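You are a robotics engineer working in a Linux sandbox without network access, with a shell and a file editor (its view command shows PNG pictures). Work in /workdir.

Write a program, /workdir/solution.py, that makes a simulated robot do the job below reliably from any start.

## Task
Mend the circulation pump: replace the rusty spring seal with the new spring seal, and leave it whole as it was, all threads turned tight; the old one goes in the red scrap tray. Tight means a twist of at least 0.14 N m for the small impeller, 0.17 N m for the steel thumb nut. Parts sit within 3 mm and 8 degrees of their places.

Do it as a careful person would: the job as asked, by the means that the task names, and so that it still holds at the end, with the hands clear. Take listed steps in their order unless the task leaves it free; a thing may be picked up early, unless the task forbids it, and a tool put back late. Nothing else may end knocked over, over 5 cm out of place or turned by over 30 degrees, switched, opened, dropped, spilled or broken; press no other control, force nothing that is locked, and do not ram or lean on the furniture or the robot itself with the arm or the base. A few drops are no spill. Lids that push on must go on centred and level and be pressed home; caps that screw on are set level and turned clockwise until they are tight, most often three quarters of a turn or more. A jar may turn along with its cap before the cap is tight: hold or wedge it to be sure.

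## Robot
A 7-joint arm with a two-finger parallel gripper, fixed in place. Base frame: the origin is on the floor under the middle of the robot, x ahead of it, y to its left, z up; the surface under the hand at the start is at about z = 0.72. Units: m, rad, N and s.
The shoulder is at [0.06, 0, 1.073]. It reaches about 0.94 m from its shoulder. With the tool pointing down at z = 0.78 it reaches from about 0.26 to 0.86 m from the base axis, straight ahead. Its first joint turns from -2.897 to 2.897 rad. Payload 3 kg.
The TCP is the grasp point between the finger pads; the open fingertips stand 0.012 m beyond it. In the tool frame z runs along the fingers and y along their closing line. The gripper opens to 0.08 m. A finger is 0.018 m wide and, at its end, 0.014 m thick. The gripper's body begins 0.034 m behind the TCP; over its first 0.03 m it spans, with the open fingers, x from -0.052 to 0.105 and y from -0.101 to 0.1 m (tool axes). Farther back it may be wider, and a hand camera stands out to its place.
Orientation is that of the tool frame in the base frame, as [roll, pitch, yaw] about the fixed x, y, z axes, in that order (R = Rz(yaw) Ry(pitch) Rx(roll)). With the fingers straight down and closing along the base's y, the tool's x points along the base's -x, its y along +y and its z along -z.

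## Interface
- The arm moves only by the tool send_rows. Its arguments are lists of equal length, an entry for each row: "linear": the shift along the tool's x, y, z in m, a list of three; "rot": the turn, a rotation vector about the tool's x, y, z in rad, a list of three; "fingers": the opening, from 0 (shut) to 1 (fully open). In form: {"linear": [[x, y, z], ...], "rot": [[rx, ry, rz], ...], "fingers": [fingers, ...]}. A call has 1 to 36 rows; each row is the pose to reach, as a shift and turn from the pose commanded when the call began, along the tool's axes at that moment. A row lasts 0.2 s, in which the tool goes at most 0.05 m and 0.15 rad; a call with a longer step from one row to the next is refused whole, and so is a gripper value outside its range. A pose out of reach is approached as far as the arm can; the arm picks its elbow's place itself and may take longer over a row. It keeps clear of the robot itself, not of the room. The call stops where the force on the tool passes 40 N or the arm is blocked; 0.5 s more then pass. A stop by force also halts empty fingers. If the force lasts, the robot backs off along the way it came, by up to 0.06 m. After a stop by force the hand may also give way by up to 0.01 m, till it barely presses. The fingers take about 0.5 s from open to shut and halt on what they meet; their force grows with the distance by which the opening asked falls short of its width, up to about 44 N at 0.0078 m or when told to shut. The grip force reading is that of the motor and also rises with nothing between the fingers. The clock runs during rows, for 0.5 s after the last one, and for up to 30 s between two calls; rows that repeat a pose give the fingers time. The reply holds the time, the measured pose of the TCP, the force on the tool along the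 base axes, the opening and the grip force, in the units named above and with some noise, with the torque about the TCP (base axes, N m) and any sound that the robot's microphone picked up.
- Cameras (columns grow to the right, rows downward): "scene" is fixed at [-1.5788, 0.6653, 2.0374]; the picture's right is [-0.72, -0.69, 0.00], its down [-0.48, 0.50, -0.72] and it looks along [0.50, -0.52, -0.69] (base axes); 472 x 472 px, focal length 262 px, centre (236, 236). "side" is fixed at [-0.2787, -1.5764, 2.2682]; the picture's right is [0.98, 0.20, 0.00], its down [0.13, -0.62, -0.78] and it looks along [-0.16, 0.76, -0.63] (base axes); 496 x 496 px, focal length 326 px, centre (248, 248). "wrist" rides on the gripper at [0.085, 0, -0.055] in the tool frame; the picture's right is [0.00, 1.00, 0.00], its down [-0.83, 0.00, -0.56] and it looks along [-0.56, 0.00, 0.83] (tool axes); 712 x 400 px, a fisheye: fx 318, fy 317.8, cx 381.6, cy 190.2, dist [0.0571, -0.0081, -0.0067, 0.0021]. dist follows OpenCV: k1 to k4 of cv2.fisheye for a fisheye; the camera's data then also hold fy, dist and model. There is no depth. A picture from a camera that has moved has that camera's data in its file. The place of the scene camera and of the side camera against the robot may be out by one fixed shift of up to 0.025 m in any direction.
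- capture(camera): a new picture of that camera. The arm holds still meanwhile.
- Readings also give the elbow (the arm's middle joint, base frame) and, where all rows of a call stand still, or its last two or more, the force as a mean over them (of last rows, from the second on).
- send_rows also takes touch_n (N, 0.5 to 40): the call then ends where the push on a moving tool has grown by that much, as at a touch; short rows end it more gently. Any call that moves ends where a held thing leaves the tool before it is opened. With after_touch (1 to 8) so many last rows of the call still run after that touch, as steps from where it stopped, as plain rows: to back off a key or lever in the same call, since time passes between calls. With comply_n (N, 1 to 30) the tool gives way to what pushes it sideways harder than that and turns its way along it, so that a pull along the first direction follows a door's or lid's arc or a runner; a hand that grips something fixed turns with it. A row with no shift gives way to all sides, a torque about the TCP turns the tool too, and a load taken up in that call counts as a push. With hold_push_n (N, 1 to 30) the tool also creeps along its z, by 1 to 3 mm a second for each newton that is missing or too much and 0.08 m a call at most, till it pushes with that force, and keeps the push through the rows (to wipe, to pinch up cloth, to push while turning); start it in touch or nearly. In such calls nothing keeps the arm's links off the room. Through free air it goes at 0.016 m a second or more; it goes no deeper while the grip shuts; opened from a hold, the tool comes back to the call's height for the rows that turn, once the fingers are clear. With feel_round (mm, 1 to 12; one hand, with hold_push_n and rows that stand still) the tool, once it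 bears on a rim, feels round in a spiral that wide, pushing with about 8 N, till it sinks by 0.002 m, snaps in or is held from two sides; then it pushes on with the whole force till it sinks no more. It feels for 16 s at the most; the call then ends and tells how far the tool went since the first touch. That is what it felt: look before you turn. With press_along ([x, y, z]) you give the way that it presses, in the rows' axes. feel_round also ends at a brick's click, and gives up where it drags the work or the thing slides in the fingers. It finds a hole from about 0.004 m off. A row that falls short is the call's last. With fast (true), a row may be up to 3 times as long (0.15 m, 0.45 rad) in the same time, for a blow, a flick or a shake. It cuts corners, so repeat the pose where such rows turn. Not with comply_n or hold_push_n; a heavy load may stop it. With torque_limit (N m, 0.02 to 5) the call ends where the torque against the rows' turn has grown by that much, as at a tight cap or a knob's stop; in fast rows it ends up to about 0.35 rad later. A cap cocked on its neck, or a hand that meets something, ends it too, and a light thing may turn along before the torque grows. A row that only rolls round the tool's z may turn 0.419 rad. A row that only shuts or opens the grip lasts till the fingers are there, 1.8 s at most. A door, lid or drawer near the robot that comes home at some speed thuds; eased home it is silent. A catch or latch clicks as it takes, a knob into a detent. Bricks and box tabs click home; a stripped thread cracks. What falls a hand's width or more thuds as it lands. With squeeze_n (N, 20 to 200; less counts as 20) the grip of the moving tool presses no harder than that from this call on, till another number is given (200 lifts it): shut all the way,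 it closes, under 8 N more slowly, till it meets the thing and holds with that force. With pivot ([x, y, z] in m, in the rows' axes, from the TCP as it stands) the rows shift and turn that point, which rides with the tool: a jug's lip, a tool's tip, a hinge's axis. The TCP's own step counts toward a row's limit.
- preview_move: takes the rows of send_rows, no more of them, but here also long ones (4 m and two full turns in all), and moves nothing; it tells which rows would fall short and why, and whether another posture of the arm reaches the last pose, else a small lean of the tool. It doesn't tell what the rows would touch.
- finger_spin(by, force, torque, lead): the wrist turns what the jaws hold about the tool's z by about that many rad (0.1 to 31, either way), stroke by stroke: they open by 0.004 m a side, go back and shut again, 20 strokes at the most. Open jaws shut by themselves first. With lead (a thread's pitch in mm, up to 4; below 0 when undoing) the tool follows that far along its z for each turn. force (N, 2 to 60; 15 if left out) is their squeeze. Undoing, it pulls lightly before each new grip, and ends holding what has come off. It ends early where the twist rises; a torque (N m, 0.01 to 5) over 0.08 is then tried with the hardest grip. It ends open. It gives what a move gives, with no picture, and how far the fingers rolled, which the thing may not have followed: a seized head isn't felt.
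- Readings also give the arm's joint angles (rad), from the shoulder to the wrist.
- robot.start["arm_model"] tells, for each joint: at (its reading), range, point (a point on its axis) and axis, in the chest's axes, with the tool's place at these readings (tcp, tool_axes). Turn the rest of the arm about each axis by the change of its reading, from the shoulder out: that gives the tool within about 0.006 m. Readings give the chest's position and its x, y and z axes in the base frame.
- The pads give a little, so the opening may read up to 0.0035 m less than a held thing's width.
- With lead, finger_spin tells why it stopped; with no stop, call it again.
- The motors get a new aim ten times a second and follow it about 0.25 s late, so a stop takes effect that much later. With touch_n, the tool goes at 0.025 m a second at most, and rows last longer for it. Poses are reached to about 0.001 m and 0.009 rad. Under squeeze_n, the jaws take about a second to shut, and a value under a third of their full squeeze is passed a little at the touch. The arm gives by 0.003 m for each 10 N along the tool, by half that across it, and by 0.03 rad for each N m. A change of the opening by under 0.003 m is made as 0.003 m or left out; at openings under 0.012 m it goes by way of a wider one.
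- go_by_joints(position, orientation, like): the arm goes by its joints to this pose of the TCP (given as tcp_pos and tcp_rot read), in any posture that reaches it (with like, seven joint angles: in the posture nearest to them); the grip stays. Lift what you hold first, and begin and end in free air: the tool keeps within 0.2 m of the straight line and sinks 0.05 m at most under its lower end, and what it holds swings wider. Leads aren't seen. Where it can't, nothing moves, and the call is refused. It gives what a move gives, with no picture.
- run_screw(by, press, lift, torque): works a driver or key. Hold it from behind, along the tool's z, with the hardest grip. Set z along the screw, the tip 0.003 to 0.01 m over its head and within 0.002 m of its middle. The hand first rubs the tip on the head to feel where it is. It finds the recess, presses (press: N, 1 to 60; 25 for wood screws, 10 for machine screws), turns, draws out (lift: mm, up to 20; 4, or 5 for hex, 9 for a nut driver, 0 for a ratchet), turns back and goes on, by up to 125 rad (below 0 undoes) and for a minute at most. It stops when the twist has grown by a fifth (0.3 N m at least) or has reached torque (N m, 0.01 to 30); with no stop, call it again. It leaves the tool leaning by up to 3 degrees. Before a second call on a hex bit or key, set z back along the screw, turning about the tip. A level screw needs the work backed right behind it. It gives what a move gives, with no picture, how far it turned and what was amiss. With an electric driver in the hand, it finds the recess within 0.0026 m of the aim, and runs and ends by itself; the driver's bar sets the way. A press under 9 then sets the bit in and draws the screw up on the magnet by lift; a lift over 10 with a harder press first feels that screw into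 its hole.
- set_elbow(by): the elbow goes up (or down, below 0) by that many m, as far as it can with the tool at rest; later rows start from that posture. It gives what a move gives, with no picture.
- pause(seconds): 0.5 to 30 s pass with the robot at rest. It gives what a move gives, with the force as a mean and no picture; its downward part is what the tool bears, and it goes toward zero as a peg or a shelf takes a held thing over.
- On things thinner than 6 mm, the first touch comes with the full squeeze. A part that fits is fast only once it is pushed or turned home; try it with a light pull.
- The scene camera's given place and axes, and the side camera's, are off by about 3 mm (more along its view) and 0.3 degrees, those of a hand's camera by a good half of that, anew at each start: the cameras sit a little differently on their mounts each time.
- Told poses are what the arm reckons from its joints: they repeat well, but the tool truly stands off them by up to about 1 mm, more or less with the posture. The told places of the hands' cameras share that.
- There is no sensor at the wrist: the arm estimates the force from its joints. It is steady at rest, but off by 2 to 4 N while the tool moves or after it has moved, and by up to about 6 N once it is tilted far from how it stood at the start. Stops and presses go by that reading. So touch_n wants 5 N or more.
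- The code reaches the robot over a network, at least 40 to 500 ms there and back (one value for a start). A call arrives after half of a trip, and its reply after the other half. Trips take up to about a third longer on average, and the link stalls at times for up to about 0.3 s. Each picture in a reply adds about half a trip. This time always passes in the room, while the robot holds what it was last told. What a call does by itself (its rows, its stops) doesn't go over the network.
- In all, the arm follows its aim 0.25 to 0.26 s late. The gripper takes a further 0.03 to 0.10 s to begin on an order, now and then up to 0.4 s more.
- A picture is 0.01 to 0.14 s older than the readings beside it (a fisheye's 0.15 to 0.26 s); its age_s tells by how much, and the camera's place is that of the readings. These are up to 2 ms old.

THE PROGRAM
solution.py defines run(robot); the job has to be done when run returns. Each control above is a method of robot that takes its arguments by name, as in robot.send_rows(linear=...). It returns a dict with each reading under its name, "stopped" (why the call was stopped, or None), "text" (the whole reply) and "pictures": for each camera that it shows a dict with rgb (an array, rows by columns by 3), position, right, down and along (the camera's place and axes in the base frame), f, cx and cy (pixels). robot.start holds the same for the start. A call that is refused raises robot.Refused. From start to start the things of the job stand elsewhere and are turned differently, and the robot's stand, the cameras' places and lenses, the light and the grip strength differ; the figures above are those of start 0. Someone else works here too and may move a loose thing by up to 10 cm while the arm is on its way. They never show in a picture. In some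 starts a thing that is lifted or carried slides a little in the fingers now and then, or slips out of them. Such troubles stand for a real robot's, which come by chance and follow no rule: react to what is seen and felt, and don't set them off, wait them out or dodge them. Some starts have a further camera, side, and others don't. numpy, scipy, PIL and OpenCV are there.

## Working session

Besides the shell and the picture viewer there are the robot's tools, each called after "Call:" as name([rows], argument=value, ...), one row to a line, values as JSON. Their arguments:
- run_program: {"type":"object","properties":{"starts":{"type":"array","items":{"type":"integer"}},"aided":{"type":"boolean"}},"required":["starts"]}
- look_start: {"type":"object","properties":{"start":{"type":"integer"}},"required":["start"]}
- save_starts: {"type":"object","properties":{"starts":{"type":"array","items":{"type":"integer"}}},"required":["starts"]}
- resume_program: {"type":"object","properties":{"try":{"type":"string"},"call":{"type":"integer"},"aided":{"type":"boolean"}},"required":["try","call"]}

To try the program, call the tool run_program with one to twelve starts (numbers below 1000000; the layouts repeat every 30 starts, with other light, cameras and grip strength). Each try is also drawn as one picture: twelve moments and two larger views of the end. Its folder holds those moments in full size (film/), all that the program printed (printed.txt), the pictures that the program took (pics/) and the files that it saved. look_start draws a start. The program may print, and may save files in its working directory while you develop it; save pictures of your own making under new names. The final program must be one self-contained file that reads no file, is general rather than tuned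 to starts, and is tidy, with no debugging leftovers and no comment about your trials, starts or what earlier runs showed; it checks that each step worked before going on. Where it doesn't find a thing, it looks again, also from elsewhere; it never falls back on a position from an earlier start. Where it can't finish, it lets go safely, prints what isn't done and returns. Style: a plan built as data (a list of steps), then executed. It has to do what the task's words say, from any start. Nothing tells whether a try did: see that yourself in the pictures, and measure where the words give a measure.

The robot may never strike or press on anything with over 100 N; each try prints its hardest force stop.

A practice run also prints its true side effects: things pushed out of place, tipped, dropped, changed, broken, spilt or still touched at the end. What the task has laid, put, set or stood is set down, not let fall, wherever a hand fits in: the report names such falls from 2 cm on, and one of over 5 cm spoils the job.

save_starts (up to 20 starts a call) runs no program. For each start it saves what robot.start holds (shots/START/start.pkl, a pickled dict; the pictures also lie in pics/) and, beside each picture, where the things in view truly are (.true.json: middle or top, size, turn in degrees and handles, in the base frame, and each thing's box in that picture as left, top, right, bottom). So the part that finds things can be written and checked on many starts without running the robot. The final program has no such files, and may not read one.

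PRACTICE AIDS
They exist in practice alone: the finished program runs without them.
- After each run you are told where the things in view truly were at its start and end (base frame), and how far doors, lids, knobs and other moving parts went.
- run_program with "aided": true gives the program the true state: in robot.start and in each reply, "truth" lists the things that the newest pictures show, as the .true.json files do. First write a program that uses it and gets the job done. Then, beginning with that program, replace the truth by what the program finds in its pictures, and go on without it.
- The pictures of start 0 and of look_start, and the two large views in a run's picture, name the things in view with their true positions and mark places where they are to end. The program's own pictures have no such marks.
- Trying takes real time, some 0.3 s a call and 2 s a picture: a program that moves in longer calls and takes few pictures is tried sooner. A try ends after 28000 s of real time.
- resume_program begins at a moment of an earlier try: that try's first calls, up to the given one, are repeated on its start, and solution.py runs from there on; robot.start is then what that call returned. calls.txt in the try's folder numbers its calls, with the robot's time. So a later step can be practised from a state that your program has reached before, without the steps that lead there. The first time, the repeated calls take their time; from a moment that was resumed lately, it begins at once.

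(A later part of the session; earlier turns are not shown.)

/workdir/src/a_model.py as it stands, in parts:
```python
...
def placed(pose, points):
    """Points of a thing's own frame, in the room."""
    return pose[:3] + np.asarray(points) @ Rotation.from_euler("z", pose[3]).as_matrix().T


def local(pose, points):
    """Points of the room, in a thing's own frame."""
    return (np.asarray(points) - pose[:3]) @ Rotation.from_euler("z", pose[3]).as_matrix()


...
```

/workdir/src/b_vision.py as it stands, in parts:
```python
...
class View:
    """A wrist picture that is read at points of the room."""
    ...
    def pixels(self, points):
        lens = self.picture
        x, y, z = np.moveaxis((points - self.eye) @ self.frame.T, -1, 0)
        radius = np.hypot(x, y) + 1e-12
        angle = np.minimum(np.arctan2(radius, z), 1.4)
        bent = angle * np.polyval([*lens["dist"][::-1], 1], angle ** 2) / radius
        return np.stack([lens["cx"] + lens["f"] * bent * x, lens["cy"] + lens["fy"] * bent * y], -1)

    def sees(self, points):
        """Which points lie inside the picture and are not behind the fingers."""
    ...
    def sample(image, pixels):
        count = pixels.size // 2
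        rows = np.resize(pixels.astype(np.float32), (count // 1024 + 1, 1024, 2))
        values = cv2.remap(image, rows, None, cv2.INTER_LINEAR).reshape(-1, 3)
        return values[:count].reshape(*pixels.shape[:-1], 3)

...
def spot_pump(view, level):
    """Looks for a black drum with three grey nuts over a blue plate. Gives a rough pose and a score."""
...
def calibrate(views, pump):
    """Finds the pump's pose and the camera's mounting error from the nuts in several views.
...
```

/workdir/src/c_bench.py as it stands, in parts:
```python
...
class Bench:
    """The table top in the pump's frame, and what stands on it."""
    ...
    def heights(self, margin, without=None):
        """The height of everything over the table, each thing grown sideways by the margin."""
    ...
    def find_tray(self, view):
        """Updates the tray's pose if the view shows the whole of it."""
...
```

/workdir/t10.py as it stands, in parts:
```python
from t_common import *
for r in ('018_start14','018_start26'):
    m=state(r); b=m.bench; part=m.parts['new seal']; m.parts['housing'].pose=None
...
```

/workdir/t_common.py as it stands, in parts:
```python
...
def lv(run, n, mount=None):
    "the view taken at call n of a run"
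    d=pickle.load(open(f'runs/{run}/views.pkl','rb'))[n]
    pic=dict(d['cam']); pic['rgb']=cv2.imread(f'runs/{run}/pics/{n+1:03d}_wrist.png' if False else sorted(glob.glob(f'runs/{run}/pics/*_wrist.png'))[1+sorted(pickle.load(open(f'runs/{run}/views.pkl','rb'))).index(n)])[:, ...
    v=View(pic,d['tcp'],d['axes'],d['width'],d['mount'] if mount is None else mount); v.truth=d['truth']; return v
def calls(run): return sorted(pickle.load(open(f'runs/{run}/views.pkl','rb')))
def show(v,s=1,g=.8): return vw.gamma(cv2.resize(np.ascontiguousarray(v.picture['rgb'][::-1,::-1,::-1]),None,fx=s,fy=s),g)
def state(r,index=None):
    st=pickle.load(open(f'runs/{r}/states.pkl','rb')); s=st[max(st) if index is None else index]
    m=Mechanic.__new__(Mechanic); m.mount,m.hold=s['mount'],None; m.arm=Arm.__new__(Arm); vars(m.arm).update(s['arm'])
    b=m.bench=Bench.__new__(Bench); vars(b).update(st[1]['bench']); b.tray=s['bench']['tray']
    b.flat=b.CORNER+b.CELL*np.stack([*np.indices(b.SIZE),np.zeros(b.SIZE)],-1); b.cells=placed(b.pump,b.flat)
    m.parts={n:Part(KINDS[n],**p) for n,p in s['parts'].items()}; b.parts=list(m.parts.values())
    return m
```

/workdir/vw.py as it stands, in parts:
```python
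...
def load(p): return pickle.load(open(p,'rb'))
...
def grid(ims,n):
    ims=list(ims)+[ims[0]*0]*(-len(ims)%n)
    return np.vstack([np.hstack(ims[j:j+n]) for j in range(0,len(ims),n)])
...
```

```bash
cd /workdir && cat > t11.py <<'E'
from t_common import *
import sys
r=sys.argv[1]; c=calls(r)[:7]; V=[lv(r,n) for n in c]; print(c)
i=[k for k,n in enumerate(c) if n<=16][-5:]
first=V[i[0]]; views=[V[i[1]],first]+[V[k] for k in i[2:]]
pump,s=spot_pump(first,.72); pump,mount,off=calibrate(views,pump); print(pump,s,mount)
b=Bench(pump,views); print(b.colour,b.span,b.top.sum())
H=b.heights(0.0)-b.level
im=cv2.applyColorMap(np.clip(H/.3*255+25*b.top,0,255).astype(np.uint8),cv2.COLORMAP_JET); im[(H==0)&~b.top]=0
cv2.imwrite('v/a.png',vw.grid([show(v) for v in views]+[cv2.resize(im[::-1,::-1][60:260,60:416],(712,400),interpolation=cv2.INTER_NEAREST)],2))
E
python3 t11.py 020_start22
```

```text
[1, 3, 5, 7, 9, 11]
[0.59059827 0.2789769  0.72       0.78692105] 0.41620907187461853 [ 0.00026217 -0.00024697 -0.00020788 -0.0014764  -0.00189489  0.00314115]
[ 5.047162    0.05687709 -0.17335773] (np.float64(-0.20900000000000007), np.float64(0.55)) 29632
```

View /workdir/v/a.png

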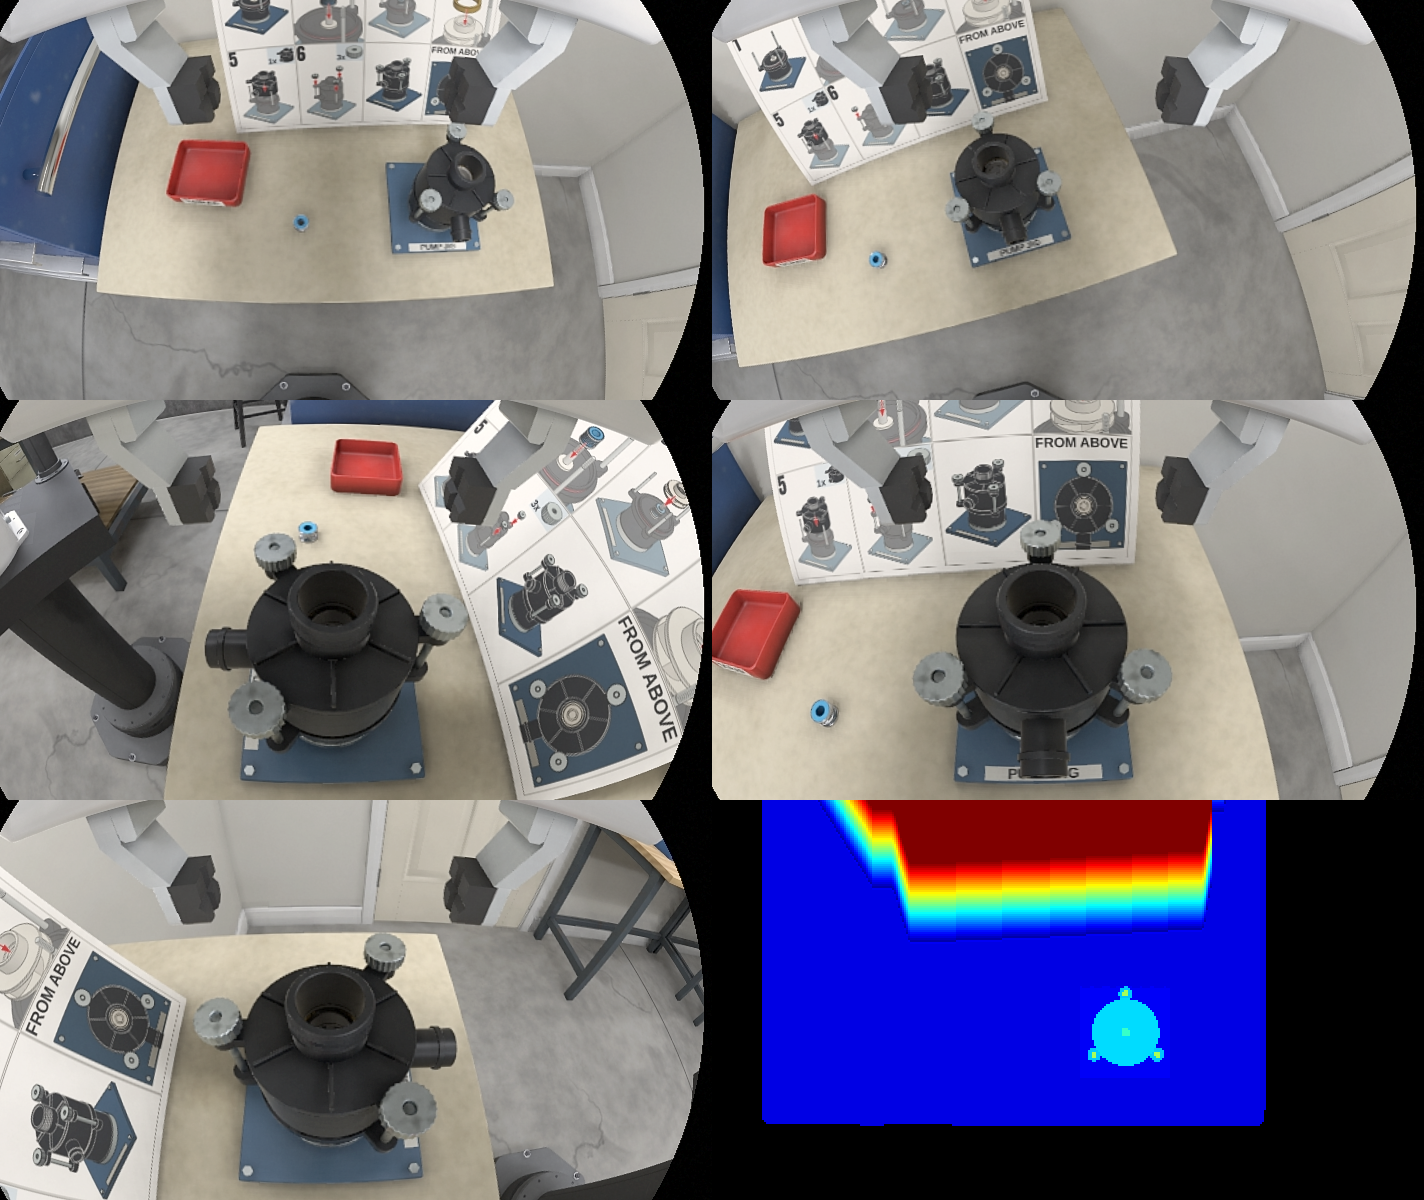

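```bash
cd /workdir && cut -c1-200 runs/020_start22/log.txt; cat >> t11.py <<'E'
for z in (.7195,.72,.7203,.7206,.721):
    p=pump.copy(); p[2]=z; p,mount,off=calibrate(views,p); b=Bench(p,views); print(z,b.colour,b.span,b.top.sum(),b.rim_gap.max(),[b.find_tray(v) for v in views[:2]],b.tray)
E
python3 t11.py 020_start22
```

```text
   0    0.0 > survey 
   0    0.0   > find_pump 
   1    0.0     picture
   2    2.9     . 8r d[-84.5,313.1,52.7] rz-0.48 f80  -> [552.0,203.2,1069.7] w80.0 g0 F[0, 1, 1] Tz-0.05 J7 0.74
   3    2.9     picture
   4    5.3   . 6r d[58.4,179.8,-13.5] rz-0.27 f80  -> [422.5,337.7,1100.1] w80.0 g0 F[0, 0, 1] Tz-0.04 J7 0.78
   5    5.3   picture
   6    8.7   . 14r d[-126.6,-159.8,139.1] rz-1.56 f80  -> [590.9,277.5,929.6] w80.0 g0 F[0, 2, 0] Tz0.03 J7 -0.93
   7    8.7   picture
   8   12.2   . 14r d[-0.1,-0.2,-0.1] rz1.57 f80  -> [590.7,277.8,930.1] w80.0 g0 F[0, 2, -1] Tz0.07 J7 0.57
   9   12.2   picture
  10   15.6   . 14r d[-0.1,0.0,0.0] rz1.57 f80  -> [590.7,278.0,930.0] w80.0 g0 F[0, 2, 0] Tz-0.17 J7 2.07
  11   15.6   picture
  12   17.3   . 3r d[47.7,-33.7,34.0] rz0.00 f0  -> [533.2,289.2,895.9] w0.0 g32 F[-1, 1, 2] Tz-0.03 J7 2.15
  13   19.1   . 6r d[-0.0,0.0,24.0] rz-0.00 f0 {'touch_n': 6.0} -> [533.5,289.3,872.0] w0.0 g32 F[0, 2, 0] Tz-0.02 J7 2.15
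  14   21.0   . 14r d[0.0,0.0,18.0] rz0.00 f0 {'touch_n': 6.0} -> [533.6,289.3,866.4] w0.0 g32 F[-2, 1, 2] Tz-0.18 J7 2.15 STOP stopped in row 7: the force on the tool changed by as much as was aske
  15   22.0   . 2r d[-0.0,-0.0,-40.0] rz0.00 f35  -> [533.6,289.4,906.3] w35.0 g0 F[-1, 1, 1] Tz0.08 J7 2.15
[1, 3, 5, 7, 9, 11]
[0.59059827 0.2789769  0.72       0.78692105] 0.41620907187461853 [ 0.00026217 -0.00024697 -0.00020788 -0.0014764  -0.00189489  0.00314115]
[ 5.047162    0.05687709 -0.17335773] (np.float64(-0.20900000000000007), np.float64(0.55)) 29632
0.7195 [ 5.049486    0.05686989 -0.1732975 ] (np.float64(-0.20900000000000007), np.float64(0.55)) 29645 0.14712239802287075 [True, True] [0.38417972 0.56815155 0.7195     2.25785926]
0.72 [ 5.047214   0.0568767 -0.1733514] (np.float64(-0.20900000000000007), np.float64(0.55)) 29629 0.14712239802287075 [True, True] [0.38431708 0.56819543 0.72       2.2575787 ]
0.7203 [ 5.0467463   0.05687944 -0.17336732] (np.float64(-0.20900000000000007), np.float64(0.55)) 29610 0.14712239802287075 [True, True] [0.38433002 0.56806329 0.7203     2.25781612]
0.7206 [ 5.0457506   0.05688444 -0.17338946] (np.float64(-0.20900000000000007), np.float64(0.55)) 29604 0.14712239802287075 [True, True] [0.38433603 0.56806067 0.7206     2.25779888]
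0.721 [ 5.044608    0.05689041 -0.17340595] (np.float64(-0.20900000000000007), np.float64(0.55)) 29590 0.14712239802287075 [True, True] [0.38437625 0.56806445 0.721      2.25766073]
```

```bash
cd /workdir && python3 - <<'E'
import cv2,glob,vw,numpy as np
ims=[]
for s in (0,22,26,14):
    for c in ('scene','side'):
        f=glob.glob(f'shots/{s}/pics/000_{c}.png')
        if not f: continue
        p=vw.load(f[0]); import json
        j=json.load(open(f[0][:-4]+'.json')); P=np.array([0.3,0.6,0.75] if s!=14 else [-0.15,0.6,.75])-j['position']
        x=j['cx']+j['f']*(P@j['right'])/(P@j['along']); y=j['cy']+j['f']*(P@j['down'])/(P@j['along'])
        im=cv2.copyMakeBorder(cv2.imread(f[0]),80,80,80,80,0)[int(y):int(y)+160,int(x):int(x)+160]
        ims.append(cv2.resize(im,(480,480),interpolation=cv2.INTER_CUBIC))
cv2.imwrite('v/a.png',vw.grid(ims[:6],3))
E
```

```text
Traceback (most recent call last):
  File "<stdin>", line 7, in <module>
  File "/workdir/vw.py", line 2, in load
    def load(p): return pickle.load(open(p,'rb'))
                        ~~~~~~~~~~~^^^^^^^^^^^^^^
_pickle.UnpicklingError: A load persistent id instruction was encountered, but no persistent_load function was specified.
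```

View /workdir/v/a.png

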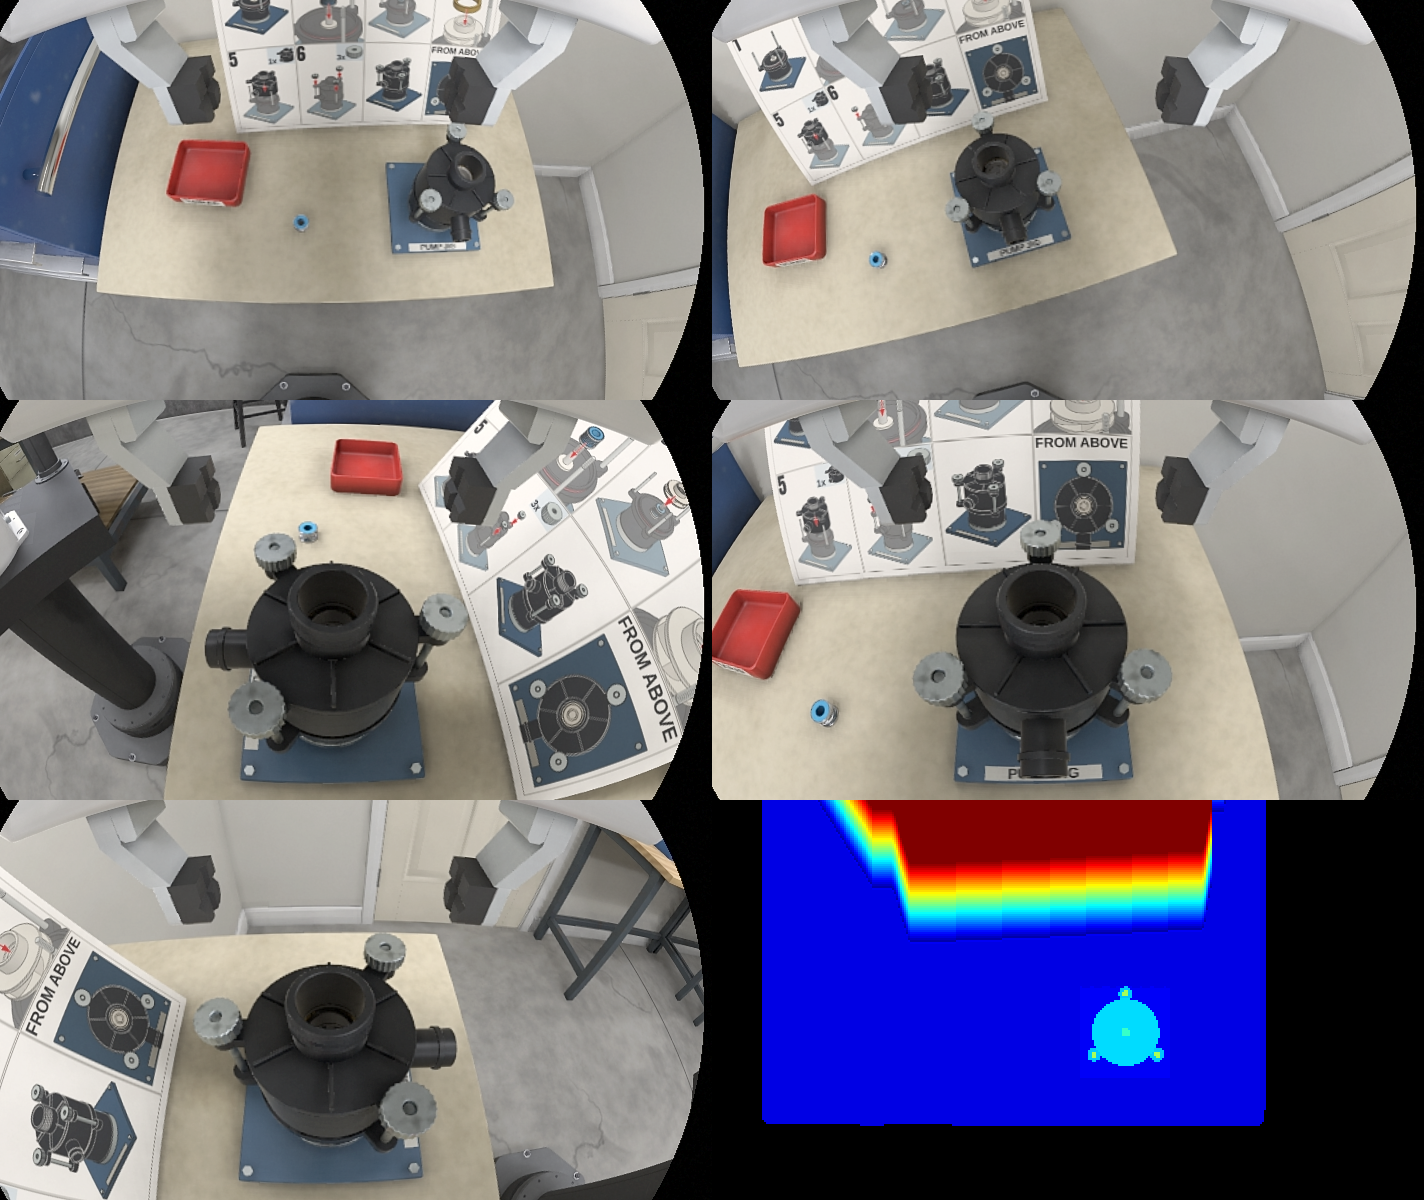

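```bash
cd /workdir && python3 - <<'E'
import cv2,glob,vw,numpy as np,json
ims=[]
for s in (0,22,26,14):
    for c in ('scene','side'):
        f=glob.glob(f'shots/{s}/pics/000_{c}.png')
        if not f: continue
        j=json.load(open(f[0][:-4]+'.json')); P=np.array([0.3,0.6,0.75] if s!=14 else [-0.15,0.6,.75])-j['position']
        x=j['cx']+j['f']*(P@j['right'])/(P@j['along']); y=j['cy']+j['f']*(P@j['down'])/(P@j['along'])
        im=cv2.copyMakeBorder(cv2.imread(f[0]),80,80,80,80,0)[int(y):int(y)+160,int(x):int(x)+160]
        ims.append(cv2.resize(im,(400,400),interpolation=cv2.INTER_CUBIC))
cv2.imwrite('v/b.png',vw.grid(ims[:6],3))
E
```

```text
(no output)
```

View /workdir/v/b.png

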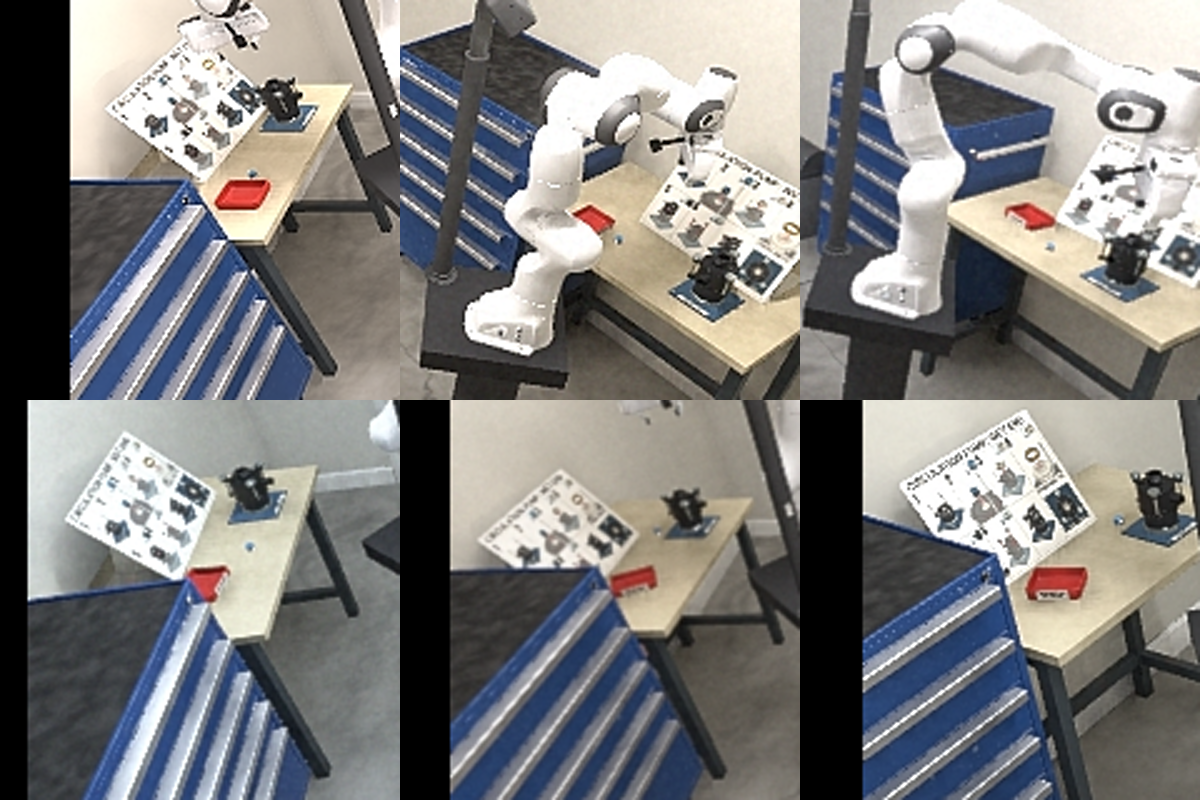

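```bash
cd /workdir && cat > t12.py <<'E'
from t_common import *
r='018_start26'; m=state(r); P=m.bench.pump; c=calls(r)
V=[lv(r,n,m.mount) for n in c]
print([(n,np.round(local(P,v.eye),2).tolist()) for n,v in zip(c,V)])
sel=[V[2],V[-1],V[-3]]
ims=[]
for vv in (0.56,0.60,0.64,0.68,0.72):
    u,z=np.meshgrid(np.arange(-.2,.4,.002),np.arange(.35,-.1,-.002))
    pts=placed(P,np.stack([u,np.full_like(u,vv),z],-1))
    for v in sel:
        im=View.sample(np.float32(v.picture['rgb'][...,::-1]),v.pixels(pts)).astype(np.uint8)*v.sees(pts)[...,None]; im=np.ascontiguousarray(im)
        for k in (25,75,125,175): cv2.line(im,(0,k),(20,k),(0,0,255),1)
        cv2.putText(im,str(vv),(24,16),0,.5,(0,255,0),1); ims.append(im)
cv2.imwrite('v/a.png',vw.grid(ims,3))
E
python3 t12.py
```

```text
[(1, [-0.12, 0.09, 0.49]), (3, [-0.15, 0.01, 0.43]), (5, [-0.14, 0.17, 0.46]), (7, [-0.0, -0.08, 0.27]), (9, [-0.09, 0.0, 0.27]), (11, [0.0, 0.09, 0.27]), (34, [-0.09, -0.22, 0.13]), (40, [-0.09, -0.22, 0.13]), (61, [0.12, -0.19, 0.13]), (67, [0.12, -0.19, 0.13]), (88, [0.18, -0.13, 0.13]), (94, [0.18, -0.13, 0.13]), (105, [-0.08, 0.16, 0.19]), (111, [-0.08, 0.16, 0.19]), (122, [-0.05, -0.22, 0.13]), (128, [-0.05, -0.22, 0.13]), (146, [0.02, 0.27, 0.15]), (152, [0.02, 0.27, 0.15]), (162, [-0.03, 0.34, 0.3]), (164, [-0.02, 0.35, 0.16]), (170, [-0.02, 0.35, 0.16]), (172, [-0.03, 0.33, 0.3]), (173, [-0.03, 0.33, 0.3])]
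```

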